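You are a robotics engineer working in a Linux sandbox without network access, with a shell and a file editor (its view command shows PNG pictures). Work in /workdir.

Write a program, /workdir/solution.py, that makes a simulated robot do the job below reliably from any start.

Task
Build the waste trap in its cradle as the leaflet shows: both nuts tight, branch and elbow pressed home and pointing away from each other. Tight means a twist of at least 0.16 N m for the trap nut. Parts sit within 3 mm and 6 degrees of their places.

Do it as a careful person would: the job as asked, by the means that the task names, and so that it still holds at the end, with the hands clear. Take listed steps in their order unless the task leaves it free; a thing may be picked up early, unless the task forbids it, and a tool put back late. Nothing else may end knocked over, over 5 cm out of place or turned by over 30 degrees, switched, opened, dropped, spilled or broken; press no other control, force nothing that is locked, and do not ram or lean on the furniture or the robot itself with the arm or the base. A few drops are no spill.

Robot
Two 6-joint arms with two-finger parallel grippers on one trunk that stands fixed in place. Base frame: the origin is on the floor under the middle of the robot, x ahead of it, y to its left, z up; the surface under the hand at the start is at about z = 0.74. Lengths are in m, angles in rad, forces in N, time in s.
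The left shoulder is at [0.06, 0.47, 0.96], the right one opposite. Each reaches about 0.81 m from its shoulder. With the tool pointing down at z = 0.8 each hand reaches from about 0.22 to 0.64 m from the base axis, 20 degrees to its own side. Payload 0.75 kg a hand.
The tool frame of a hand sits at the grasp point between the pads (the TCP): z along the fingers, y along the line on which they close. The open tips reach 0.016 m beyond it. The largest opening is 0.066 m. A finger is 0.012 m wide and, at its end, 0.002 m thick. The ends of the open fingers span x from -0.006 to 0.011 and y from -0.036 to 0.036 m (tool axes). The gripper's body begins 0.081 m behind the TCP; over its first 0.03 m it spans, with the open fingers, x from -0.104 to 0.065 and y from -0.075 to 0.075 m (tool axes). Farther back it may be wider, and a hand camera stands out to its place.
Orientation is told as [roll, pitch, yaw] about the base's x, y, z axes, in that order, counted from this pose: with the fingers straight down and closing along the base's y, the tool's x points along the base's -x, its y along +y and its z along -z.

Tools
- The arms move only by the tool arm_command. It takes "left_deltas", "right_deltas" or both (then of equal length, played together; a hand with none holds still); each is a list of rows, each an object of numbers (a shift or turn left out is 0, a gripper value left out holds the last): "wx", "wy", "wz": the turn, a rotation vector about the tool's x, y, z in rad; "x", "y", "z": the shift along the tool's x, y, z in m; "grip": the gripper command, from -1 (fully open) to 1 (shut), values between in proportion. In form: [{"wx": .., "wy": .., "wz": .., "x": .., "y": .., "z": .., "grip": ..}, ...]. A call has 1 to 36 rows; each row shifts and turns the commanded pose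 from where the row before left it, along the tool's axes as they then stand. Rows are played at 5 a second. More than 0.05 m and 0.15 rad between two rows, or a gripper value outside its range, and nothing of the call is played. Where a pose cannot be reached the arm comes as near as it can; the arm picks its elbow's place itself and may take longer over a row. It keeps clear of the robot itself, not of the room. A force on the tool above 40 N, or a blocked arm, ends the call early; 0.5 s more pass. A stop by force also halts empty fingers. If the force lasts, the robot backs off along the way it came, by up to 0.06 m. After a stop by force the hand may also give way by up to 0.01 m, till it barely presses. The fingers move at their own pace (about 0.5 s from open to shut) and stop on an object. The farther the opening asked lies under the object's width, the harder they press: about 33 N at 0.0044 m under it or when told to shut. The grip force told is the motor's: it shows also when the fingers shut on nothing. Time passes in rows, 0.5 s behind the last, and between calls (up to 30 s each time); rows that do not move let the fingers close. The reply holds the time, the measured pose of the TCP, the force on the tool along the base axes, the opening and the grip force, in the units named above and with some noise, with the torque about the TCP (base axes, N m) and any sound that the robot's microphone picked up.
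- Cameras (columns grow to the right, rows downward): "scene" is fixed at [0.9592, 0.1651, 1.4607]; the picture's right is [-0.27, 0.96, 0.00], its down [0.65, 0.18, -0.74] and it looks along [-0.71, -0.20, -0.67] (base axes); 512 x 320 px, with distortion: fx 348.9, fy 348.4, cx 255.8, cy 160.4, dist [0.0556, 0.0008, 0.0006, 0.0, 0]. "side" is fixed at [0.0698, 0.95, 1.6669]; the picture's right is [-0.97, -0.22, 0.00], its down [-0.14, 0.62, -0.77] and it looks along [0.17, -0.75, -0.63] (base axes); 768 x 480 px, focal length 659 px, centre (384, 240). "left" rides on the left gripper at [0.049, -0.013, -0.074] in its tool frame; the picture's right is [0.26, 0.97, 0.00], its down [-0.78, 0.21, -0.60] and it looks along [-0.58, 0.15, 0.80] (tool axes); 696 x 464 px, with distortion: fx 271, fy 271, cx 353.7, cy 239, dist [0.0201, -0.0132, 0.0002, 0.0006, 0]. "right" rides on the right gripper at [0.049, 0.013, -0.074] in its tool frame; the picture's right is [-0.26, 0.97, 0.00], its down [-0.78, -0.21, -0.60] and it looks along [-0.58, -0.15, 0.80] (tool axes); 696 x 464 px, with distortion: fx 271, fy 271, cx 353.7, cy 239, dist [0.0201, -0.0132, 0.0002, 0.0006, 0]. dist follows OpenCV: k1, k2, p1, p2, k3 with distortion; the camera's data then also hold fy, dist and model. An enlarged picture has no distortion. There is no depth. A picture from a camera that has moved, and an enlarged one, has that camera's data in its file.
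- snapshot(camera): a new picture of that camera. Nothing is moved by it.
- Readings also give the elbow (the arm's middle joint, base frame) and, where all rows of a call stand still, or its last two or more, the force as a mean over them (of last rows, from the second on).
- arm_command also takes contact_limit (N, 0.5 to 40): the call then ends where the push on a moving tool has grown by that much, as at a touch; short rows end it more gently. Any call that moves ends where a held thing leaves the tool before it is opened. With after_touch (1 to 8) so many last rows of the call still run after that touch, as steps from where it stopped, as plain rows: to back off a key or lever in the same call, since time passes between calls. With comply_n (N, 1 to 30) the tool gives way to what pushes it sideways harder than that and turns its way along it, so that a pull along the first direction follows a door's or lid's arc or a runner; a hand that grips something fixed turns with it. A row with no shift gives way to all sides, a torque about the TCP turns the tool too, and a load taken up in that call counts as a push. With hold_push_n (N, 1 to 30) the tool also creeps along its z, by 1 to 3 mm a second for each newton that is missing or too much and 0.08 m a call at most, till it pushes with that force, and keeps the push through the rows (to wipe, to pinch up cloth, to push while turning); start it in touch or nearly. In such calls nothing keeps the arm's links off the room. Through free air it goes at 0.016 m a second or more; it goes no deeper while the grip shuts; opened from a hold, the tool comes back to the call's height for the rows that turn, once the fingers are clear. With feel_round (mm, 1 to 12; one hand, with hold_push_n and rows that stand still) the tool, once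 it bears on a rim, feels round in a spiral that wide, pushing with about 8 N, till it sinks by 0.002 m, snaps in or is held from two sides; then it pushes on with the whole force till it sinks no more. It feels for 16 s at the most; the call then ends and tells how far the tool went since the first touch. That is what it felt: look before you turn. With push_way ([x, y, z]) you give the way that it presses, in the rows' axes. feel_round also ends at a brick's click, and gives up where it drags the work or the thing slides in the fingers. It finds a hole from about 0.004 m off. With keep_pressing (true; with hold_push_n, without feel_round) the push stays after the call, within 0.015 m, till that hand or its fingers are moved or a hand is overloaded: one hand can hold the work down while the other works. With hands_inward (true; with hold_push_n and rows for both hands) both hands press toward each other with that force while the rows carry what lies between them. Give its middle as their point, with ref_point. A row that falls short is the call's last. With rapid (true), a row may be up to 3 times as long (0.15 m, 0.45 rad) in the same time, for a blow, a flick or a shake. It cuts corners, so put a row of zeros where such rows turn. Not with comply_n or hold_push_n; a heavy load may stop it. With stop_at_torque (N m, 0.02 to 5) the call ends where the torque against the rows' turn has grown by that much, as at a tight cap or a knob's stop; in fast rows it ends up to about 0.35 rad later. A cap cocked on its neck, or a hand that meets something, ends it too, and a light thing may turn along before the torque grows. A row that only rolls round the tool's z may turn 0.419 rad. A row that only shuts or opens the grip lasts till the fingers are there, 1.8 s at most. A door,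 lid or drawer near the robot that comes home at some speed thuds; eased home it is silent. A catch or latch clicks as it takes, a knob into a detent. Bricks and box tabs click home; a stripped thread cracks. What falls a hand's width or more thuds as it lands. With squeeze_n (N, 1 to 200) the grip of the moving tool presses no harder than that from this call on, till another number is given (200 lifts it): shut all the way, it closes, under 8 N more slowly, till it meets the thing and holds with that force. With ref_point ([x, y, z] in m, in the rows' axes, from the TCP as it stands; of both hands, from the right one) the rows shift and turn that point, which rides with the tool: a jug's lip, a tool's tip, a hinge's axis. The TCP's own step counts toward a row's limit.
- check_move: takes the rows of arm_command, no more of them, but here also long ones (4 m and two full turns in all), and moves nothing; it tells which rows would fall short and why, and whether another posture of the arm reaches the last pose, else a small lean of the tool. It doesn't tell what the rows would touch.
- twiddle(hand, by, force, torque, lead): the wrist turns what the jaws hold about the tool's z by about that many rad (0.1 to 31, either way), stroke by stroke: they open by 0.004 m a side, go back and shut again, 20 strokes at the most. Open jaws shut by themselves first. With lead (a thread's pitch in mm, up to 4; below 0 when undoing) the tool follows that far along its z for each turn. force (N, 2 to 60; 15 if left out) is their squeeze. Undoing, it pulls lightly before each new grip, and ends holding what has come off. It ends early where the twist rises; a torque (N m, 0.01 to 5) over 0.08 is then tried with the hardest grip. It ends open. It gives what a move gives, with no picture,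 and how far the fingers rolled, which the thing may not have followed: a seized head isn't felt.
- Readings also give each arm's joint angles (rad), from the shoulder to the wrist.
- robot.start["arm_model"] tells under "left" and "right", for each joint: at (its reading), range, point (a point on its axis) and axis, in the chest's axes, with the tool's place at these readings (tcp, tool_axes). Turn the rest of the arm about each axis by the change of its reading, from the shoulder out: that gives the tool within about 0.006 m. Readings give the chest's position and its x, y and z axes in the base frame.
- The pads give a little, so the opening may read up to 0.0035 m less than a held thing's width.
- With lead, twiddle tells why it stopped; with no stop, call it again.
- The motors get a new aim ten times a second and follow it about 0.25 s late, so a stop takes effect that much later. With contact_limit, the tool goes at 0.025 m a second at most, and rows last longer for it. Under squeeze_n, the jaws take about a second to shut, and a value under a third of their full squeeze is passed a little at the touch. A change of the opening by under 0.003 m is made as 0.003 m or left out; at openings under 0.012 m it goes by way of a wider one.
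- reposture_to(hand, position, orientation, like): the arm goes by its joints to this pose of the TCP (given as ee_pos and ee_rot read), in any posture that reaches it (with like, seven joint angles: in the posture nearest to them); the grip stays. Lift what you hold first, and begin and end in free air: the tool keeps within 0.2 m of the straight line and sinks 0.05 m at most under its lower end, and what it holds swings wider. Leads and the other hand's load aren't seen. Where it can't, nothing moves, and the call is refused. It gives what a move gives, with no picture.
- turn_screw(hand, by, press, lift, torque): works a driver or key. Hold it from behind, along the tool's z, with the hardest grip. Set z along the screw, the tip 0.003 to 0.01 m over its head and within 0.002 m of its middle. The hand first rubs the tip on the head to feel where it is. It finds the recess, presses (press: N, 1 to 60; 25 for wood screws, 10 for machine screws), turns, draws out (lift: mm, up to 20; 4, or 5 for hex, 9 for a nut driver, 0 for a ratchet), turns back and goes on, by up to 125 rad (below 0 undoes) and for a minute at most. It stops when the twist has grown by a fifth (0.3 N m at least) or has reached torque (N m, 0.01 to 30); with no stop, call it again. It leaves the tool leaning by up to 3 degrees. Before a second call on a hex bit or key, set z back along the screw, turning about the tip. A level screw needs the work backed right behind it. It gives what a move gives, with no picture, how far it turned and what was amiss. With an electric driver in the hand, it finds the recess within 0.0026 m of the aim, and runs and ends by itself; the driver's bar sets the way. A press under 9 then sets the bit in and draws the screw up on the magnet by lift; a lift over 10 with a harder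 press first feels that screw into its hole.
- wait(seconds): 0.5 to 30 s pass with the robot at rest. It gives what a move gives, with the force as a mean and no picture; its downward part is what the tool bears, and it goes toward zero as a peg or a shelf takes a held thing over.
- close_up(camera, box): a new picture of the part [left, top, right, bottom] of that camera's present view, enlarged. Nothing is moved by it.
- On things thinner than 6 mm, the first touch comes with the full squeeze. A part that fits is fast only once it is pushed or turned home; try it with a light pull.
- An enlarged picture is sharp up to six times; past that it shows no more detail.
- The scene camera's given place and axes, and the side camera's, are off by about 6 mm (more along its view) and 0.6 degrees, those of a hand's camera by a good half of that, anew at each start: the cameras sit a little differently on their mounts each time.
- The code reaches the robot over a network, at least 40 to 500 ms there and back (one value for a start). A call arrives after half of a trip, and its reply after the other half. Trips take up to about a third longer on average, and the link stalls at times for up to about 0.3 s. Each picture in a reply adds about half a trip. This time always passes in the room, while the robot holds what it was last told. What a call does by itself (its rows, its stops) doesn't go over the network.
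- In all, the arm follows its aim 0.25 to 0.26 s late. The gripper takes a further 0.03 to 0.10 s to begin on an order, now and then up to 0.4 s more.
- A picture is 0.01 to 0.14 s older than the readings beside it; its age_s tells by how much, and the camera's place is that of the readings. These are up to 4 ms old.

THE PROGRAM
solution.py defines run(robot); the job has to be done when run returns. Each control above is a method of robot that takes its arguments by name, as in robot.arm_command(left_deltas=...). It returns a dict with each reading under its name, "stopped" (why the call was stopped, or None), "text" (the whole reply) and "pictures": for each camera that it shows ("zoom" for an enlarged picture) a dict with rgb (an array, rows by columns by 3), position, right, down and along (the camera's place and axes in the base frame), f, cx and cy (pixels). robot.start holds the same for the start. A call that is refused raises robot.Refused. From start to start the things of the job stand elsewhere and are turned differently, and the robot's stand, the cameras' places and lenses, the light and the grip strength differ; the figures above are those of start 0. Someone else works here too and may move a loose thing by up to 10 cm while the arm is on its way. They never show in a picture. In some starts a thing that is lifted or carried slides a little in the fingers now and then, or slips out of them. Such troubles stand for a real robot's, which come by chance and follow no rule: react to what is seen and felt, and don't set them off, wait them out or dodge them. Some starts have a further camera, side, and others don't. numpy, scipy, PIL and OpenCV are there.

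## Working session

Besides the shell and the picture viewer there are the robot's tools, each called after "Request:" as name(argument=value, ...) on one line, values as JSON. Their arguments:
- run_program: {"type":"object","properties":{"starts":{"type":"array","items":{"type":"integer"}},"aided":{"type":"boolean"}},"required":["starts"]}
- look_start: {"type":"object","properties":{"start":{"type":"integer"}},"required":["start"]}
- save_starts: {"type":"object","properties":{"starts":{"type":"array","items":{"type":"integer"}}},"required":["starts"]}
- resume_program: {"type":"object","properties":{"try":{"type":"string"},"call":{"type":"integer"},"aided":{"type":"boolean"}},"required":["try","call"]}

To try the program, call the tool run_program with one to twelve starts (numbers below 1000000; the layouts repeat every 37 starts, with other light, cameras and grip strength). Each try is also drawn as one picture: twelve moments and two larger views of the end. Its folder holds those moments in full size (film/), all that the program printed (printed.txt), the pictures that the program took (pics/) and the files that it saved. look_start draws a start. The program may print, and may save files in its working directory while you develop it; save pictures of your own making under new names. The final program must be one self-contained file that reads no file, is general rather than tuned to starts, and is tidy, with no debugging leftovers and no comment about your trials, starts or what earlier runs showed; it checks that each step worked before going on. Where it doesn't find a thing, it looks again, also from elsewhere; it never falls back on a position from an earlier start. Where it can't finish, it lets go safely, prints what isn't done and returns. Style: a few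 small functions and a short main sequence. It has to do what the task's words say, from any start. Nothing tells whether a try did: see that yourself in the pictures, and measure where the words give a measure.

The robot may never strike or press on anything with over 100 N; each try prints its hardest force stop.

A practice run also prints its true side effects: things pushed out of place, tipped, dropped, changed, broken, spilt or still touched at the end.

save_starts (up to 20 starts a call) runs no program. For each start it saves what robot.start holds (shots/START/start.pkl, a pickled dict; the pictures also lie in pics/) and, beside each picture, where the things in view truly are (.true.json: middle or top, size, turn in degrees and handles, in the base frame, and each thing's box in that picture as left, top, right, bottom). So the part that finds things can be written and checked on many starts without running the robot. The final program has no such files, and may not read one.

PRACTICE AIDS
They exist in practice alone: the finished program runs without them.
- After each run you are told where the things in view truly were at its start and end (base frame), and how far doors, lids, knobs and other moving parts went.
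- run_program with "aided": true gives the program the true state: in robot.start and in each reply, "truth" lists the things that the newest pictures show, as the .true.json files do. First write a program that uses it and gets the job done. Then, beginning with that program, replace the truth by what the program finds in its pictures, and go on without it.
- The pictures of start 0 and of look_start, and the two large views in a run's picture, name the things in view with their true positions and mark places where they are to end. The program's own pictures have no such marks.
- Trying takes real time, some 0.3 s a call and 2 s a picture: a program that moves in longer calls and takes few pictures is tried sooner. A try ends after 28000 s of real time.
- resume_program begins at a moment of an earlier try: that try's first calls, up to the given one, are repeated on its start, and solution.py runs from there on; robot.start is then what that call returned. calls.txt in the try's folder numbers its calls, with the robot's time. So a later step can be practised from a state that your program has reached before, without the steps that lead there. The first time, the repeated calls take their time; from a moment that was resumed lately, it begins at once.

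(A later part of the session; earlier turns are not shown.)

```bash
cd /workdir; cat src/00*.py src/10*.py
```

```text
"""Builds the waste trap: pipes, washers, nuts, appliance branch and outlet elbow.

Every part is a dimensioned model that is fitted to the edges in the hand cameras' pictures.
A part is found, gripped in a way that also suits its seat, guided onto the seat by sight,
pushed or screwed home, and then looked at again before the next step begins.
"""
import collections
import contextlib
import functools
import itertools

import cv2
import numpy as np
from numpy.linalg import inv, norm
from scipy import ndimage
from scipy.optimize import least_squares
from scipy.spatial.transform import Rotation

MM = 1e-3
DEG = np.pi / 180
X, Y, Z = np.eye(3)


class Trouble(Exception):
    """A step did not work out."""


# ---------------------------------------------------------------- geometry (poses are 4 x 4)

def unit(v):
    v = np.asarray(v, float)
    return v / (norm(v, axis=-1, keepdims=True) + 1e-12)


def pose(R=np.eye(3), p=(0, 0, 0)):
    R, p = np.asarray(R, float), np.asarray(p, float)
    T = np.zeros(np.broadcast_shapes(R.shape[:-2], p.shape[:-1]) + (4, 4))
    T[..., :3, :3], T[..., :3, 3], T[..., 3, 3] = R, p, 1
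    return T


def shift(p):
    return pose(p=p)


def turn(axis, angle):
    """Pose turned about an axis through the origin; the angle may be an array."""
    K = np.cross(np.eye(3), unit(axis))
    angle = np.asarray(angle, float)[..., None, None]
    return pose(np.eye(3) + np.sin(angle) * K + (1 - np.cos(angle)) * K @ K)


def spin(vector):
    return turn(vector, norm(vector))


def apply(T, points):
    points = np.asarray(points, float)
    origin = T[..., :3, 3] if points.ndim == 1 else T[..., None, :3, 3]
    return points @ np.swapaxes(T[..., :3, :3], -1, -2) + origin


def rotvec(T):
    return Rotation.from_matrix(T[..., :3, :3]).as_rotvec()


def about(point, T):
    """The turn T, made about a point instead of the origin."""
    return shift(point) @ T @ shift(-np.asarray(point))


def swing(a, b):
    """The smallest turn that takes direction a to direction b."""
    axis = np.cross(a, b)
    return turn(axis if norm(axis) > 1e-9 else np.cross(a, [.6, .8, .1]), angle_between(a, b))


def angle_between(a, b):
    return np.arctan2(norm(np.cross(a, b), axis=-1), (np.asarray(a) * b).sum(-1))


def wrap(angle):
    return (angle + np.pi) % (2 * np.pi) - np.pi


def box_distance(points, low, high):
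    d = np.maximum(np.subtract(low, points), points - np.asarray(high))
    return norm(np.maximum(d, 0), axis=-1) + np.minimum(d.max(-1), 0)

# ---------------------------------------------------------------- shapes

class Shape:
    """A solid made of lathed pieces: (profile of (radius, height), origin, axis, with rims?), in mm."""

    def __init__(self, *pieces):
        self.pieces = pieces
        rims, bands = [], []
        for profile, origin, axis, with_rims in pieces:
            T, corners = shift(np.multiply(origin, MM)) @ swing(Z, axis), np.multiply(profile, MM)
            sides = np.roll(corners, -1, 0) - corners
            normals = unit(sides[:, ::-1] * [1, -1])
            for (r, h), side, before, normal in zip(corners, sides, np.roll(normals, 1, 0), normals):
                if with_rims and r > 0 and before[0] * normal[1] - before[1] * normal[0] > .45:
                    out = (T @ turn(Z, np.linspace(0, 2 * np.pi, int(np.pi * r / MM), endpoint=False)))[:, :3, 0]
                    n = unit(before + normal)
                    rims.append(np.c_[apply(T, h * Z) + r * out, np.cross(axis, out), n[0] * out + n[1] * T[:3, 2]])
                count = round(norm(side) / (2 * MM)) if normal[0] > .8 else 0
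                for part in (np.arange(count) + .5) / max(count, 1):
                    bands.append(np.r_[apply(T, (h + part * side[1]) * Z), axis, r + part * side[0], normal])
        self.rims, self.bands = np.vstack(rims), np.array(bands)
        spread = self.bands[:, 6:7] * np.sqrt(np.maximum(1 - self.bands[:, 3:6] ** 2, 0))
        extent = np.vstack([self.rims[:, :3], self.bands[:, :3] + spread, self.bands[:, :3] - spread])
        self.low, self.high = extent.min(0) - 4 * MM, extent.max(0) + 4 * MM
        self.middle, self.radius = (self.low + self.high) / 2, norm(self.high - self.low) / 2

    def solid(self):
        """Occupancy on a grid of millimetres."""
        grid = np.stack(np.meshgrid(*map(np.arange, self.low / MM, self.high / MM), indexing="ij"), -1)
        solid = np.zeros(grid.shape[:3], bool)
        for profile, origin, axis, _ in self.pieces:
            section = cv2.fillPoly(np.zeros((1000, 200), np.uint8), [np.int32(np.add(profile, [0, 100]) * 4)], 1)
            h = (grid - origin) @ np.asarray(axis, float)
            r = np.sqrt(np.maximum(((grid - origin) ** 2).sum(-1) - h * h, 0))
            solid |= section[np.int32(4 * h + 400.5).clip(0, 999), np.int32(4 * r + .5).clip(0, 199)] > 0
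        return solid

    def field(self):
        return (ndimage.distance_transform_edt(~self.solid) - ndimage.distance_transform_edt(self.solid)) * MM

    def skin(self):
        """Points spread over the surface."""
        cells = np.argwhere(self.solid & ~ndimage.binary_erosion(self.solid))
        return self.low + MM * cells[np.unique(cells // 5, axis=0, return_index=True)[1]]

    def cell(self, points):
        index = np.clip(np.int32((points - self.low) / MM + .5), 0, np.subtract(self.solid.shape, 1))
        return index[..., 0], index[..., 1], index[..., 2]

    def distance(self, points):
        return self.field[self.cell(points)] + np.maximum(box_distance(points, self.low, self.high), 0)

    def hides(self, points, eye):
        """Whether the solid lies between the points and the eye."""
        way = unit(eye - points)
        first = np.maximum(((self.middle - points) * way).sum(1) - self.radius, 0)
        steps = first[:, None, None] + np.arange(0, 2 * self.radius, 1.5 * MM)[:, None]
        return self.solid[self.cell(points[:, None] + steps * way[:, None])].any(1)

    def edges(self, eye):
        """Points, tangents and normals along the rims and outlines that can be seen from the eye."""
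        centre, axis, r, out, up = np.split(self.bands, [3, 6, 7, 8], axis=1)
        h = ((eye - centre) * axis).sum(1, keepdims=True)
        across = eye - centre - h * axis
        cos = (r * out - h * up) / (out * norm(across, axis=1, keepdims=True) + 1e-9)
        edges = [self.rims]
        for side in (1, -1):
            e = cos * unit(across) + side * np.sqrt(np.maximum(1 - cos * cos, 0)) * np.cross(axis, unit(across))
            edges.append(np.c_[centre + r * e, out * axis - up * e, out * e + up * axis][np.abs(cos[:, 0]) < .97])
        edges = np.vstack(edges)
        return edges[~self.hides(edges[:, :3] + 1.1 * MM * edges[:, 6:], eye)]


def lathe(profile, origin=(0, 0, 0), axis=Z, with_rims=True):
    return profile, origin, axis, with_rims


def pipe_shape(length):
    return Shape(lathe([(16.8, 0), (19.2, 0), (20, 1), (20, length - 1), (19.2, length), (16.8, length)]))


def elbow_shape():
    disc = [(0, -2.8), (22.2, -2.8), (22.2, 2.8), (0, 2.8)]
    arc = [lathe(disc, (26.2 * (1 - np.cos(a)), 0, 20 + 26.2 * np.sin(a)), (np.sin(a), 0, np.cos(a)), False)
           for a in (np.arange(12) + .5) * np.pi / 24]
    outlet = lathe([(21.3, 26.2), (24.1, 26.2), (24.1, 44.2), (21.3, 44.2)], (0, 0, 46.2), X)
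    return Shape(lathe(SOCKET + [(21.3, 20.1)]), outlet, *arc)


def spigot_shape():
    barbs = [corner for h in (43.8, 51.5, 59.3) for corner in ((7.8, h - 2.5), (8.8, h))]
    place = (0, 0, 23.2), (np.cos(30 * DEG), 0, .5)
    return Shape(lathe([(0, 27), (9.7, 27), *barbs, (7.2, 63), (0, 63)], *place, False),
                 lathe([(5, 61), (6.8, 61), (6.8, 64.3), (5, 64.3)], *place))


SOCKET = [(21.3, 0), (24.1, 0), (24.1, 2.2), (25.15, 3), (25.15, 8), (24.1, 9), (24.1, 20.1)]
MOUTH = [(21.05, 0), (21.05, -30), (17.2, -30), (17.2, -36), (0, -36), (0, -38), (27, -38), (27, -30), (23.45, -30),
         (23.45, 0)]
BEND = Shape(lathe(MOUTH, (0, 45, 0)), lathe(MOUTH, (0, -45, 0)))
LONG_PIPE, SHORT_PIPE = pipe_shape(105), pipe_shape(72)
WASHER = Shape(lathe([(21, 0), (24, 0), (24, 7), (21, 7), (20.4, 6), (20.4, 1)]))
NUT = Shape(lathe([(24.7, 0), (27.6, 0), (27.6, 23), (21.3, 23), (20.35, 21.8), (20.35, 19.5), (24.7, 19.5)]))
BARREL = Shape(lathe(SOCKET + [(22.9, 20.1), (22.9, 52.8), (26, 52.8), (26, 63), (25, 64), (19.8, 64), (18.8, 63),
                               (18.8, 22), (21.3, 22)]))
SPIGOT = spigot_shape()
BRANCH = Shape(*BARREL.pieces, *SPIGOT.pieces)
ELBOW = elbow_shape()
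ENDS_SWAPPED = about([.0262, 0, .02], turn([-1, 0, 1], np.pi))


class Thing:
    """A shape at a pose."""

    def __init__(self, shape, at):
        self.shape, self.at = shape, at

    @property
    def middle(self):
        return apply(self.at, self.shape.middle)

    @property
    def skin(self):
        return apply(self.at, self.shape.skin)

    def distance(self, points):
        return self.shape.distance(apply(inv(self.at), points))


@functools.lru_cache(4)
def joined(first, *others):
    """The shape of a thing together with others that are fixed to it."""
    frames = [(thing.shape, inv(first.at) @ thing.at) for thing in (first, *others)]
    return Shape(*[(profile, apply(T, np.multiply(origin, MM)) / MM, T[:3, :3] @ axis, with_rims)
                   for shape, T in frames for profile, origin, axis, with_rims in shape.pieces])
```

```bash
cd /workdir; cat src/20*.py src/30*.py
```

```text
# ---------------------------------------------------------------- fitting shapes to pictures

# How far from their expected places edges are sought in the rounds of a fit, in mm.
FINE, ROUGH = (2.5, 1.6, 1, .6, .4), (4, 2.5, 1.6, 1, .6, .4)


def blueness(rgb):
    _, g, b = cv2.split(cv2.GaussianBlur(np.float32(rgb), (0, 0), 1.2))
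    return np.log((b + 3) / (g + 3))


class View:
    """A picture without distortion, taken from the camera pose `at`; `tint` is the board's blueness."""

    def __init__(self, picture, at, blind=(), tint=-1):
        self.rgb, self.at, self.eye, self.tint = picture["rgb"], at, at[:3, 3], tint
        self.f, self.centre = picture["f"], np.array([picture["cx"], picture["cy"]]) - .5
        self.free = np.ones(self.rgb.shape[:2], np.uint8)
        for points in blind:
            cv2.fillConvexPoly(self.free, self.hull(points), 0)
        self.free[:4] = self.free[-4:] = self.free[:, :4] = self.free[:, -4:] = 0

    def contrast(self):
        """Squared relative gradient with its angle doubled, so that both signs of an edge agree."""
        r, g, b = cv2.split(cv2.GaussianBlur(np.float32(self.rgb), (0, 0), 1.2))
        layers = np.dstack([(r + g + b) / 3, 1.2 * (b - g), 1.2 * (g - r)])
        light = cv2.GaussianBlur(cv2.dilate(layers[..., 0], np.ones((11, 11))), (0, 0), 2) + 10
        slope = (cv2.Sobel(layers, -1, 1, 0) + 1j * cv2.Sobel(layers, -1, 0, 1)) / 8
        doubled = (slope * slope).sum(2) / light ** 2
        return cv2.GaussianBlur(np.float32(np.dstack([doubled.real, doubled.imag])), (0, 0), .8)

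    def paleness(self):
        """About 0 on the board, 0.8 on white and grey things, and well over 1 on blue ones."""
        return (1 - blueness(self.rgb) / self.tint) * self.free

    def pale(self):
        light = cv2.GaussianBlur(self.rgb.max(2), (0, 0), 1.2)
        return (self.paleness > .45) & (light > .27 * np.percentile(light, 90))

    def red(self):
        r, g, _ = cv2.split(cv2.GaussianBlur(np.float32(self.rgb), (0, 0), 1.2))
        return np.uint8((r - g) / (r + g + 12) > .36) & self.free

    @functools.lru_cache(4)
    def edges(self, red):
        """The contrast, or only that of red things."""
        return self.contrast * cv2.dilate(self.red, np.ones((7, 7)))[..., None] if red else self.contrast

    def project(self, points):
        local = apply(inv(self.at), points)
        return self.f * local[..., :2] / np.maximum(local[..., 2:], MM) + self.centre

    def hull(self, points):
        return cv2.convexHull(np.int32(self.project(points).clip(-2e4, 2e4)))

    def ray(self, pixels):
        flat = (np.asarray(pixels) - self.centre) / self.f
        return unit(np.concatenate([flat, np.ones_like(flat[..., :1])], -1) @ self.at[:3, :3].T)

    def ground(self, pixels, height):
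        """Where the rays through pixels come down to a height."""
        ray = self.ray(pixels)
        return self.eye + ray * ((height - self.eye[2]) / np.minimum(ray[..., 2], -.01))[..., None]

    def cover(self, thing, margin=0):
        """The pixels that a thing takes up."""
        mask, scale = np.zeros_like(self.free), self.scale(thing.middle)
        if scale < self.f / .02:
            for pixel in np.int32(self.project(thing.skin).clip(-999, 2e3)).tolist():
                cv2.circle(mask, pixel, int((2.5 * MM + margin) * scale + .5), 1, -1)
        return mask

    def scale(self, point):
        """Pixels per metre at a point."""
        return self.f / max(apply(inv(self.at), point)[2], MM)

    def sample(self, image, points):
        u, v = np.moveaxis(np.int32(self.project(points).clip(0, np.subtract(image.shape[1::-1], 1)) + .5), -1, 0)
        return image[v, u]

    def visible(self, thing, others=()):
        """Edge points and tangents of a thing, in its own frame, that nothing hides."""
        edges = thing.shape.edges(apply(inv(thing.at), self.eye))
        edges = edges[self.sample(self.free, apply(thing.at, edges[:, :3])) > 0]
        for other in others:
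            lifted = apply(inv(other.at) @ thing.at, edges[:, :3] + 1.1 * MM * edges[:, 6:])
            edges = edges[~other.shape.hides(lifted, apply(inv(other.at), self.eye))]
        return edges[:, :3], edges[:, 3:6]

    def nearest_edges(self, thing, points, tangents, width):
        """Normals in the picture, pixels along them to the nearest edge, and the trust in each."""
        pixels = self.project(apply(thing.at, points))
        normal = unit(self.project(apply(thing.at, points + 1e-4 * tangents)) - pixels)[:, ::-1] * [1, -1]
        steps = np.linspace(-3 * width, 3 * width, max(13, int(6 * width) | 1))
        probes = np.float32(pixels[:, None] + steps[:, None] * normal[:, None])
        doubled = cv2.remap(self.edges(thing.shape is WASHER), probes[..., 0], probes[..., 1], cv2.INTER_LINEAR)
        nu, nv = normal[:, :1], normal[:, 1:]
        strength = np.sqrt(np.maximum(doubled[..., 0] * (nu * nu - nv * nv) + doubled[..., 1] * 2 * nu * nv, 0))
        a, b, c = strength[:, :-2], strength[:, 1:-1], strength[:, 2:]
        peak = (b >= a) & (b > c)
        offset = peak * (steps[1:-1] + (steps[1] - steps[0]) * .5 * (a - c) / np.minimum(a - 2 * b + c, -1e-9))
        trust = peak * b * b / (b * b + .012 ** 2) * np.exp(-.5 * (offset / width) ** 2)
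        best = np.arange(len(points)), trust.argmax(1)
        return normal, offset[best], trust[best]

    def fit(self, thing, others=(), widths=FINE, freedom=(.02, .3)):
        """The thing moved onto the picture's edges, and the share of its edges that were found."""
        shape, T = thing.shape, thing.at
        stiffness = np.diag(np.repeat(freedom, 3) ** -2.)
        for width in np.maximum(np.multiply(widths, MM * self.scale(thing.middle)), 1.2):
            local, tangents = self.visible(Thing(shape, T), others)
            if len(local) < 25:
                return thing, 0.
            for _ in range(3):
                points, middle = apply(T, local), apply(T, shape.middle)
                normal, offset, trust = self.nearest_edges(Thing(shape, T), local, tangents, width)
                seen = apply(inv(self.at), points)
                slope = np.c_[normal, -(normal * seen[:, :2]).sum(1) / seen[:, 2]] * self.f / seen[:, 2:]
                slope = slope @ self.at[:3, :3].T
                J = np.c_[slope, np.cross(points - middle, slope)]
                weighted = J.T * trust / (2 * width) ** 2
                back = np.r_[thing.middle - middle, rotvec(thing.at @ inv(T))]
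                step = np.linalg.solve(weighted @ J + stiffness, weighted @ offset + stiffness @ back)
                T = shift(step[:3]) @ about(middle, spin(step[3:])) @ T
        cells = self.project(points) // (2 * MM * self.scale(middle)) @ [1, 1000]
        _, cell, crowd = np.unique(cells, return_inverse=True, return_counts=True)
        return Thing(shape, T), np.average(trust, weights=1 / crowd[cell])

    def slide(self, thing, span, others=(), spins=(0,)):
        """For turns of the thing about the line of sight: its best place within span, with a score."""
        cell = 1.5 * MM * self.scale(thing.middle)
        field = self.coarse(round(cell, 1), thing.shape is WASHER)
        local, tangents = self.visible(thing, others)
        found, reach = [], int(span / (1.5 * MM))
        for angle in spins if len(local) >= 25 else ():
            T = about(thing.middle, turn(thing.middle - self.eye, angle)) @ thing.at
            pixels = self.project(apply(T, local))
            tu, tv = (self.project(apply(T, local + 1e-4 * tangents)) - pixels).T
            weight = np.hypot(tu, tv) / np.hypot(tu, tv).max()
            cells = np.int32(((pixels + .5) / round(cell, 1)).clip(-30, np.subtract(field.shape[1::-1], 211))) + 120
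            low, high = cells.min(0), cells.max(0) + 1
            kernel = np.zeros((*(high - low)[::-1], 2), np.float32)
            doubled = -weight * np.exp(2j * np.arctan2(tv, tu))
            np.add.at(kernel, tuple((cells - low).T[::-1]), np.c_[doubled.real, doubled.imag])
            window = field[low[1] - reach:high[1] + reach, low[0] - reach:high[0] + reach]
            _, score, _, place = cv2.minMaxLoc(cv2.matchTemplate(window, kernel, cv2.TM_CCORR))
            moved = shift(self.at[:3, :2] @ np.subtract(place, reach) * 1.5 * MM) @ T
            found.append((Thing(thing.shape, moved), score / weight.sum() ** .7))
        return found

    @functools.lru_cache(8)
    def coarse(self, cell, red):
        """Edge directions in cells of so many pixels, with a wide empty border."""
        size = norm(self.edges(red), axis=2, keepdims=True)
        field = cv2.GaussianBlur(self.edges(red) / (size + .015 ** 2) * self.free[..., None], (0, 0), cell)
        return np.pad(cv2.resize(field, None, fx=1 / cell, fy=1 / cell), ((120, 120), (120, 120), (0, 0)))

    def track(self, thing, others=(), span=.03):
        """Like fit, for a thing whose place is known only within span."""
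        best = self.fit(thing, others)
        for depth in (0, -.5, .5) if best[1] < .8 else ():
            moved = Thing(thing.shape, shift(depth * span * unit(thing.middle - self.eye)) @ thing.at)
            for guess, _ in best_of(self.slide(moved, span, others, (0, -.07, .07)), 1):
                best = max(best, self.refine(guess, others), key=lambda result: result[1] - .03 * (result is not best))
        return best

    def refine(self, thing, others=()):
        """Like fit, from a rougher guess."""
        return self.fit(self.fit(thing, others, ROUGH[:3])[0], others)

    def orient(self, thing, others=()):
        """Like fit, but also finds where a branch has its spigot, and which end of an elbow is the socket."""
        if thing.shape is BRANCH:
            barrel = self.fit(Thing(BARREL, thing.at), others)[0]
            poses, bare = barrel.at @ turn(Z, np.arange(0, 360, 2) * DEG), ~self.pale & (self.cover(barrel) == 0)
            merits = [self.backing(Thing(SPIGOT, at), [barrel, *others], bare) for at in poses]
            merits[0] += 4
            return self.fit(Thing(BRANCH, poses[np.argmax(merits)]), others)
        result = self.fit(thing, others)
        if thing.shape is ELBOW:
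            swapped = self.refine(Thing(ELBOW, result[0].at @ ENDS_SWAPPED), others)
            return swapped if swapped[1] > result[1] + .015 else result
        return result

    def backing(self, thing, others, bare):
        """How much speaks for a thing at its very pose: edges found, less those missed or on bare board."""
        points, tangents = self.visible(thing, others)
        if not len(points):
            return 0
        trust = self.nearest_edges(thing, points, tangents, max(MM * self.scale(thing.middle), 1.2))[2]
        inside = apply(thing.at, (points + thing.shape.middle) / 2)
        return (trust - .35 - .5 * self.sample(bare, inside)).sum()

    def share(self, thing, others=()):
        """How much of a thing nothing hides."""
        edges = len(self.visible(thing, others)[0]) / len(thing.shape.edges(apply(inv(thing.at), self.eye)))
        return min(edges, self.sample(self.free, thing.skin).mean())


def best_of(results, count):
    return sorted(results, key=lambda result: -result[1])[:count]


# ---------------------------------------------------------------- kinematics

TOOL_DOWN = pose(np.diag([-1., 1., -1.]))
FLANGE = pose(np.c_[-Z, Y, X])
MOVING = [0, 1, 3, 4, 5, 6]


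class Kinematics:
    """Joint angles are: swing, shoulder and elbow pitch, forearm roll, wrist pitch, tool roll."""

    def __init__(self, model, chest):
        point = np.array(model["point"])[MOVING] + chest
        tool = pose(Rotation.from_matrix(np.transpose(model["tool_axes"])).as_matrix(), np.add(model["tcp"], chest))
        self.shoulder = point[1]
        self.upper, self.fore, self.hand = norm(np.diff([*point[[1, 2, 4]], tool[:3, 3]], axis=0), axis=1)
        q = self.solve(tool)[0]
        self.sign = np.sign((self.jacobian(q)[3:].T * np.array(model["axis"])[MOVING]).sum(1))
        self.zero = np.array(model["at"])[MOVING] - self.sign * q
        self.limits = np.sort((np.array(model["range"])[MOVING].T - self.zero) * self.sign, axis=0)

    def links(self, q):
        """Frames of the six joints and of the tool."""
        frames, T = [], shift(self.shoulder)
        for i, (axis, length) in enumerate(zip((Z, Y, Y, X, Y, X), (0, self.upper, self.fore, 0, 0, self.hand))):
            frames.append(T @ turn(axis, q[..., i]))
            T = frames[-1] @ shift(X * length)
        return frames + [T @ FLANGE]

    def tool(self, q):
        return self.links(q)[-1]

    def jacobian(self, q):
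        *frames, tool = self.links(q)
        axes = np.array([T[:3, k] for T, k in zip(frames, (2, 1, 1, 0, 1, 0))])
        return np.c_[np.cross(axes, tool[:3, 3] - np.array(frames)[:, :3, 3]), axes].T

    def solve(self, T, wrist=1):
        """Joint angles for tool poses, with the wrist bent down (1) or up (-1), and the reach to spare."""
        w = T[..., :3, 3] - self.hand * T[..., :3, 2] - self.shoulder
        d = norm(w, axis=-1)
        elbow = np.arccos(np.clip((d * d - self.upper ** 2 - self.fore ** 2) / (2 * self.upper * self.fore), -1, 1))
        lift = np.arctan2(self.fore * np.sin(elbow), self.upper + self.fore * np.cos(elbow))
        heading, pitch = np.arctan2(w[..., 1], w[..., 0]), -np.arcsin(w[..., 2] / d) - lift
        W = inv(turn(Z, heading) @ turn(Y, pitch + elbow)) @ T @ inv(FLANGE)
        q = [heading, pitch, elbow, np.arctan2(wrist * W[..., 1, 0], -wrist * W[..., 2, 0]),
             wrist * np.arccos(np.clip(W[..., 0, 0], -1, 1)), np.arctan2(wrist * W[..., 0, 1], wrist * W[..., 0, 2])]
        return np.stack(q, -1), self.upper + self.fore - d

    def ease(self, T, wrist=1):
        """How freely the arm reaches tool poses: 0 at its limits, 1 and more with room to spare."""
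        q, spare = self.solve(T, wrist)
        room = np.minimum(q - self.limits[0], self.limits[1] - q)
        return np.min([spare / .025, room[..., 1] / .1, room[..., 2:].min(-1) / .25, (wrist * q[..., 4] - .2) / .25], axis=0)
```

```bash
cd /workdir; cat src/40*.py src/50*.py
```

```text
# ---------------------------------------------------------------- one arm

TICK = 1.6e-3
OPEN = .066
STIFFNESS = np.array([43, 265, 227, 10.4, 37, 10.4])
LEAD = np.array([[2, -4, 3, 2, 2, 3], [-2, -40, -9, -2, -6, -3]]) * 1e-3
LEAD_SPREAD = np.array([3, 18, 6, 4, 5, 6]) * 1e-3
FINGER = np.array([(16, 0, 8.5, 2), (-6, -4, 13.5, 9.5), (-48, -24, 26, 22), (-81, -24, 26, 22)]) * MM
HOUSING = [((-35, -75, -135), (35, 75, -81)), ((-108, -25, -150), (-35, 25, -85)),
           ((33, -33, -100), (66, 33, -60)), ((-40, -40, -260), (40, 40, -135))]


def finger_points(gap, heights, spread=0):
    """Points along the edges of both fingers, in the tool frame."""
    low, high, thick = (np.interp(heights, FINGER[::-1, 0], column[::-1]) for column in FINGER.T[1:])
    points = np.vstack([np.c_[x, gap / 2 + y, heights] for x in (low - spread, (low + high) / 2, high + spread)
                        for y in (0 * thick - spread, thick + spread)])
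    return np.array([points, points * [1, -1, 1]])


def box_points(low, high, step=20):
    grid = np.stack(np.meshgrid(*[np.linspace(a, b, (b - a) // step + 2) for a, b in zip(low, high)]), -1)
    return grid[((grid == low) | (grid == high)).any(-1)] * MM


def hand_points(gap):
    fingers = finger_points(gap, np.array([16, 8, 0, -10, -22, -35, -48, -64]) * MM)
    return np.vstack([*fingers, *(box_points(*box) for box in HOUSING)])


class Arm:
    """Moves an arm exactly in spite of its soft joints, and takes pictures with its camera."""

    def __init__(self, robot, name):
        self.robot, self.name = robot, name
        self.kin = Kinematics(robot.start["arm_model"][name], robot.start["chest position"])
        self.note(robot.start)
        picture = robot.start["pictures"][name]
        axes = np.transpose([picture[key] for key in ("right", "down", "along")])
        self.mount = inv(self.kin.tool(self.q)) @ pose(Rotation.from_matrix(axes).as_matrix(), picture["position"])
        self.lens = {key: picture[key] for key in ("f", "cx", "cy", "rgb")}
        self.tint = np.percentile(blueness(picture["rgb"])[picture["rgb"][..., 1] > 50], 20)
        self.lead, self.bias = LEAD.copy(), np.zeros(6)
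        self.aim, self.nudged, self.load = self.q, None, None

    def note(self, reply):
        self.q = (np.array(reply[self.name + "_joint angles"])[MOVING] - self.kin.zero) * self.kin.sign
        self.gap = reply[self.name + "_finger_gap"]
        self.reply = reply

    @property
    def wrist(self):
        return 1 if self.q[4] >= 0 else -1

    @property
    def tool(self):
        return self.kin.tool(self.q + self.bias)

    def joints(self, T, wrist=None):
        return self.kin.solve(T, wrist or self.wrist)[0] - self.bias

    def leading(self, start, q):
        """The aim that brings the joints from start to q against their friction."""
        return q + self.lead.mean(0) + np.sign(np.round((q - start) / TICK)) * (self.lead[0] - self.lead[1]) / 2

    def course(self, start, q):
        """The joint angles passed in a jump: each joint sticks till its aim leads enough."""
        aims = np.linspace(start, self.leading(start, q), int(np.abs(q - start).max() / .03) + 4)
        return np.clip(start, aims - self.lead[0], aims - self.lead[1])

    def reposture(self, aim):
        """Tells whether the robot takes the arm to an aim by its joints."""
        T, like = self.kin.tool(aim), np.insert(aim * self.kin.sign + self.kin.zero, 2, 0)
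        angles = Rotation.from_matrix((T @ TOOL_DOWN)[:3, :3]).as_euler("xyz")
        try:
            self.note(self.robot.reposture_to(hand=self.name, position=T[:3, 3].tolist(), orientation=angles.tolist(),
                                              like=like.tolist()))
        except self.robot.Refused as refusal:
            log('REFUSED', refusal, self.q, aim)
            return False
        self.aim = self.q if self.reply["stopped"] else aim
        return True

    def jump(self, q):
        """Goes to joint angles by the joints."""
        aim = self.leading(self.q, q)
        if not (self.reposture(aim) or self.play([aim])) or self.reply["stopped"]:
            log('JUMP', self.q, q, self.reply["stopped"])
            raise Trouble(f"the {self.name} arm is stopped on its way")

    def play(self, aims, **options):
        """Commands a series of joint angles. Tells whether all of them were played."""
        steps = []
        for a, b in zip([self.aim, *aims], aims):
            tools = self.kin.tool(np.linspace(a, b, 9))
            count = max(norm(np.diff(tools[:, :3, 3], axis=0), axis=1).max() / .04,
                        norm(rotvec(inv(tools[:-1]) @ tools[1:]), axis=1).max() / .13)
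            steps += list(np.linspace(a, b, int(8 * count) + 2)[1:])
        for first in range(0, len(steps), 36):
            poses = self.kin.tool(np.array([self.aim, *steps[first:first + 36]]))
            rows = [dict(zip(("x", "y", "z", "wx", "wy", "wz"), map(float, [*T[:3, 3], *rotvec(T)])))
                    for T in inv(poses[:-1]) @ poses[1:]]
            self.command(rows, **options)
            self.aim = steps[first + len(rows) - 1]
            if self.reply["stopped"] or "out of reach" in self.reply["text"]:
                log('STOP', self.reply['stopped'], [l for l in self.reply['text'].split('\n') if not l.startswith(('left_', 'right_', 'chest', 't:'))])
                self.relax()
                return False
        return True

    def command(self, rows, **options):
        try:
            self.note(self.robot.arm_command(**{self.name + "_deltas": rows}, **options))
        except self.robot.Refused as refusal:
            raise Trouble(f"the {self.name} arm refuses: {refusal}")

    def relax(self):
        """Aims at where the arm is, which ends any push."""
        reply = self.reply
        if not self.reposture(self.leading(self.q, self.q)):
            self.aim = self.q
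        self.reply = reply

    def push(self, force, rows=12, **options):
        """Pushes straight down with a force."""
        self.command([{}] * rows, hold_push_n=force, push_way=(-self.tool[2, :3]).tolist(), **options)

    def glide(self, path, free=True, **options):
        """Follows joint angles, leading each joint by what friction holds back. Free moves tell how much."""
        before = last = self.q
        lead, way, aims = self.aim - self.q, np.zeros(6, int), []
        for q in np.unwrap([self.q, *path], axis=0)[1:]:
            moves = np.abs(q - last) > .6 * TICK
            way, last = np.where(moves, np.sign(q - last), way), np.where(moves, q, last)
            lead = np.where(way > 0, self.lead[0], np.where(way < 0, self.lead[1], lead))
            aims.append(last + lead)
        done = self.play(aims + aims[-1:], **options)
        if done and free:
            lead, ways = self.aim - self.q, np.array([way > 0, way < 0])
            slid = (self.q - before) * way > 5 * TICK
            self.lead += .7 * (lead - self.lead) * (ways & (slid | ((lead - self.lead) * way > 0)))
            self.lead = np.clip(self.lead, LEAD - LEAD_SPREAD, LEAD + LEAD_SPREAD)
        return done

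    def line(self, T, pace=.012):
        """Joint angles along the straight way to a tool pose."""
        start = self.tool
        way, twist = T[:3, 3] - start[:3, 3], rotvec(T @ inv(start))
        count = int(max(norm(way), .15 * norm(twist)) / pace) + 1
        parts = np.arange(1, count + 1) / count
        turned = turn(twist, parts * norm(twist))[:, :3, :3] @ start[:3, :3]
        return self.joints(pose(turned, start[:3, 3] + parts[:, None] * way))

    def nudge(self, T, point):
        """A small move toward a pose, exact for a point on the load. The sticky shoulder stays still."""
        change, J = T @ inv(self.tool), self.kin.jacobian(self.q + self.bias)
        J[:3] += np.cross(J[3:].T, point - self.tool[:3, 3]).T
        weights = np.array([1, 1, .6, .04, .04, .04])
        miss = np.r_[apply(change, point) - point, rotvec(change)]
        step = np.linalg.lstsq(weights[:, None] * J * [1, 0, 1, 1, 1, 1], weights * miss)[0]
        slack = self.q + self.lead.mean(0)
        aim = step + np.where((np.abs(step) > TICK) & ((self.aim - slack) * step < 0), slack, self.aim)
        if self.aim is not self.nudged:
            aim[1] = slack[1]
        self.play([aim, aim])
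        self.nudged = self.aim

    def grip(self, gap, **options):
        self.command([{"grip": float(np.clip(1 - 2 * gap / OPEN, -1, 1))}, {}], **options)

    def look(self, points=None, margin=.02, box=None):
        """An enlarged picture that shows the points, or else the box or the camera's whole view."""
        whole = np.array(self.lens["rgb"].shape[1::-1], float)
        if points is not None:
            lens = View(self.lens, self.tool @ self.mount)
            pixels, border = lens.project(points).clip(0, whole), margin * lens.scale(np.mean(points, 0))
            size = whole * np.clip(((np.ptp(pixels, axis=0) + 2 * border) / whole).max(), 1 / 6, 1)
            corner = np.clip((pixels.min(0) + pixels.max(0) - size) / 2, 0, whole - size)
            box = (*corner, *(corner + size))
        picture = self.robot.close_up(camera=self.name, box=[int(v) for v in box or (0, 0, *whole)])["pictures"]["zoom"]
        return View(picture, self.tool @ self.mount, self.blind_spots(self.tool, self.gap), self.tint)

    @staticmethod
    def blind_spots(tool, gap):
        return [apply(tool, finger) for finger in finger_points(gap, [.017, -.006, -.048], 1.2 * MM)]

    def find_fingers(self, views):
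        """Corrects the camera's place on the hand from the dark fingers in pictures of equal frame."""
        bright = np.max([cv2.GaussianBlur(view.rgb.max(2), (0, 0), 1) for view in views], axis=0)
        dark = bright < .42 * np.percentile(bright, 75)
        depth = ndimage.distance_transform_edt(~dark) - ndimage.distance_transform_edt(dark)
        depth = ndimage.gaussian_filter(depth - .5 * np.sign(depth), 1)
        lines = finger_points(self.gap, np.linspace(.0154, -.006, 8)).reshape(2, 6, 8, 3)
        edges = np.vstack([*lines[:, 0], *lines[:, 5], *lines[:, [2, 2, 2], 0]])
        view = views[0]

        def misfit(offset):
            pixels = view.project(apply(view.at @ inv(self.mount), edges - offset * MM))
            return np.r_[ndimage.map_coordinates(depth, pixels.T[::-1], order=1, mode="nearest"), offset / 4]

        fits = [least_squares(misfit, guess, loss="soft_l1") for guess in 4 * np.r_[np.eye(3), -np.eye(3)]]
        best = min(fits, key=lambda fit: fit.cost)
        self.mount = shift(best.x * MM) @ self.mount
        log('fingers', best.x, best.cost)


# ---------------------------------------------------------------- the bench and moves across it

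TABLE, BOARD, RIM = .74, .758, .863
PLATFORM, SHOULDER = ((-1, -1, 0), (.17, 1, .833)), ((-1, .39, 0), (.14, .55, 1))
FIXTURES = np.array([[(-210, -350, -130), (130, 350, -105)], [(-41, -82, -130), (41, 82, -38)]]
                    + [[(-118, y - 32, -130), (-102, y + 32, -95)] for y in (-150, 150)]
                    + [[(35, y - 15, -130), (65, y + 15, -95)] for y in (-260, -170, 170, 260)]) * MM
PARTS = [LONG_PIPE, SHORT_PIPE, WASHER, WASHER, NUT, NUT, BRANCH, ELBOW]


class Bench:
    """What is known of the work: the bend in its cradle, the loose parts, those built in, and the newest."""

    def __init__(self, robot):
        self.arms = [Arm(robot, name) for name in ("left", "right")]
        self.bend = Thing(BEND, shift([.47, 0, RIM]))
        self.loose, self.built, self.newest, self.tried_grasps = [], [], [], []

    def things(self, *but):
        return [thing for thing in (self.bend, *self.loose, *self.built, *self.newest) if thing not in but]

    def missing(self, *but):
        known = [thing.shape for thing in self.things(*but)]
        return [shape for shape in dict.fromkeys(PARTS) if known.count(shape) < PARTS.count(shape)]

    def bears(self, thing):
        """Whether a thing lies on the board or on the table."""
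        ahead, across, _ = np.abs(apply(inv(self.bend.at), thing.middle))
        return ahead < .24 and across < .46 and TABLE - .012 < thing.skin[:, 2].min() < BOARD + .022

    def around(self, thing, *but):
        """The things that may hide a thing."""
        return [other for other in self.things(thing, *but) if norm(other.middle - thing.middle) < .16]

    def distance(self, points, skip=()):
        """From points to the nearest thing or fixture."""
        local = apply(inv(self.bend.at), points)
        leaflet = np.maximum(.9 * (.19 - local[..., 0] + .5 * (points[..., 2] - TABLE)),
                             np.maximum(np.abs(local[..., 1]) - .3, points[..., 2] - 1.005))
        robot = np.minimum(box_distance(points, *PLATFORM), box_distance(np.abs(points), *SHOULDER))
        d = np.min([points[..., 2] - TABLE, robot, leaflet], axis=0)
        low = points[..., 2] < RIM
        d[low] = np.min([d[low]] + [box_distance(local[low], *box) for box in FIXTURES], axis=0)
        for thing in self.things(*skip):
            near = ((points - thing.middle) ** 2).sum(-1) < (thing.shape.radius + .04) ** 2
            d[near] = np.minimum(d[near], thing.distance(points[near]))
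        return d

    def clearance(self, tools, points, skip=(), slack=0):
        """For tool poses: how far the points that ride on it stay from everything, less some slack for its body."""
        chunks, slack = np.array_split(tools, len(tools) // 400 + 1), slack * (-points[:, 2] / .06).clip(0, 1)
        return np.concatenate([(self.distance(apply(chunk, points), skip) - slack).min(-1) for chunk in chunks])

    def shaded(self, eyes, target, skip=()):
        """For camera places: whether things stand in the way to a point."""
        way = eyes - target
        points = target + unit(way)[:, None] * np.arange(.045, .16, .01)[:, None].clip(0, norm(way, axis=1)[:, None, None])
        return self.distance(points, skip).min(1) < .012

    def travel(self, arm, q):
        """Takes an arm to joint angles on a clear way, after parking the other one."""
        for other in self.arms:
            if other is not arm and not is_parked(other):
                self.steer(other, parking(other))
        self.steer(arm, q)

    def steer(self, arm, q):
        points = np.vstack([hand_points(arm.gap), *([arm.load.skin] if arm.load else [])])
        routes = []
        for height in (0, .92, .97, 1.02, 1.07, 1.12, 1.17):
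            corners = np.array([arm.q, *raised(arm, arm.q, height), *raised(arm, q, height)[::-1], q])
            tools = arm.kin.tool(np.concatenate([arm.course(a, b) for a, b in zip(corners, corners[1:])]) + arm.bias)
            room = self.clearance(tools, points)
            away = norm(tools[:, None, :3, 3] - tools[[0, -1], :3, 3], axis=-1)
            wanted = np.minimum((np.minimum(room[[0, -1]], .01) - .003 + .4 * away).min(1), .035)
            routes.append(((room - wanted).min(), corners, room))
            if routes[-1][0] >= 0:
                break
        if routes[-1][0] < -.004: r = max(routes, key=lambda route: route[0]); log('ROUTE', np.array([r[0] for r in routes]) * 1e3, 'room', np.array([r[2][0], r[2].min(), r[2][-1]]) * 1e3, r[2].argmin(), len(r[2]))
        for corner in max(routes, key=lambda route: route[0])[1][1:]:
            arm.jump(corner)

    def nearest_arm(self, point):
        return min(self.arms, key=lambda arm: norm(arm.kin.shoulder - point))

    def viewpoint(self, arm, target, distance, tilt=10, swivel=0, roll=0):
        """Joint angles, near the wished tool angles, from which the camera sees a point past the fingers."""
        tilts, swivels, ranges = (a.ravel() for a in np.meshgrid(np.arange(-20, 61, 10), np.arange(-60, 61, 20),
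                                                                 distance + np.arange(5) * .03))
        way = target - arm.kin.shoulder
        tools = turn(Z, np.arctan2(way[1], way[0]) + swivels * DEG) @ leaning(tilts * DEG) @ turn(Z, roll * DEG)
        sight = arm.mount[:3, 3] + ranges[:, None] * (arm.mount[:3, :3] @ unit([0, -.35, 1]))
        tools[:, :3, 3] = target - (tools[:, :3, :3] @ sight[..., None])[..., 0]
        fault = np.abs(tilts - tilt) / 10 + np.abs(swivels - swivel) / 20 + (ranges - distance) / .03
        fault += 100 * np.maximum(.8 - arm.kin.ease(tools), 0)
        fault += 6 * self.shaded(apply(tools, arm.mount[:3, 3]), target)
        fault += 2000 * np.maximum(.03 - self.clearance(tools, hand_points(OPEN)), 0)
        return arm.joints(tools[fault.argmin()], 1)


def leaning(tilt):
    """The tool pointing down and, by the tilt, ahead."""
    return turn(Y, -tilt) @ TOOL_DOWN


def parking(arm):
    return arm.joints(shift(arm.kin.shoulder + [.27, 0, .12]) @ TOOL_DOWN, 1)


def is_parked(arm):
    return np.abs(arm.aim - parking(arm)).max() < .1


def raised(arm, q, height):
    """Joint angles on the way up to a height: straight up, and drawn in where the reach ends."""
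    T, wrist = arm.kin.tool(q + arm.bias), 1 if q[4] >= 0 else -1
    rise = height - T[2, 3]
    if rise < .02:
        return []
    inward = unit((arm.kin.shoulder - T[:3, 3]) * [1, 1, 0])
    tools = shift(rise * Z + np.arange(0, .2, .01)[:, None] * inward) @ T
    above = arm.joints(tools[(arm.kin.solve(tools, wrist)[1] > .015).argmax()], wrist)
    return [np.clip(above, *(arm.kin.limits + [[.05], [-.05]]))]
```

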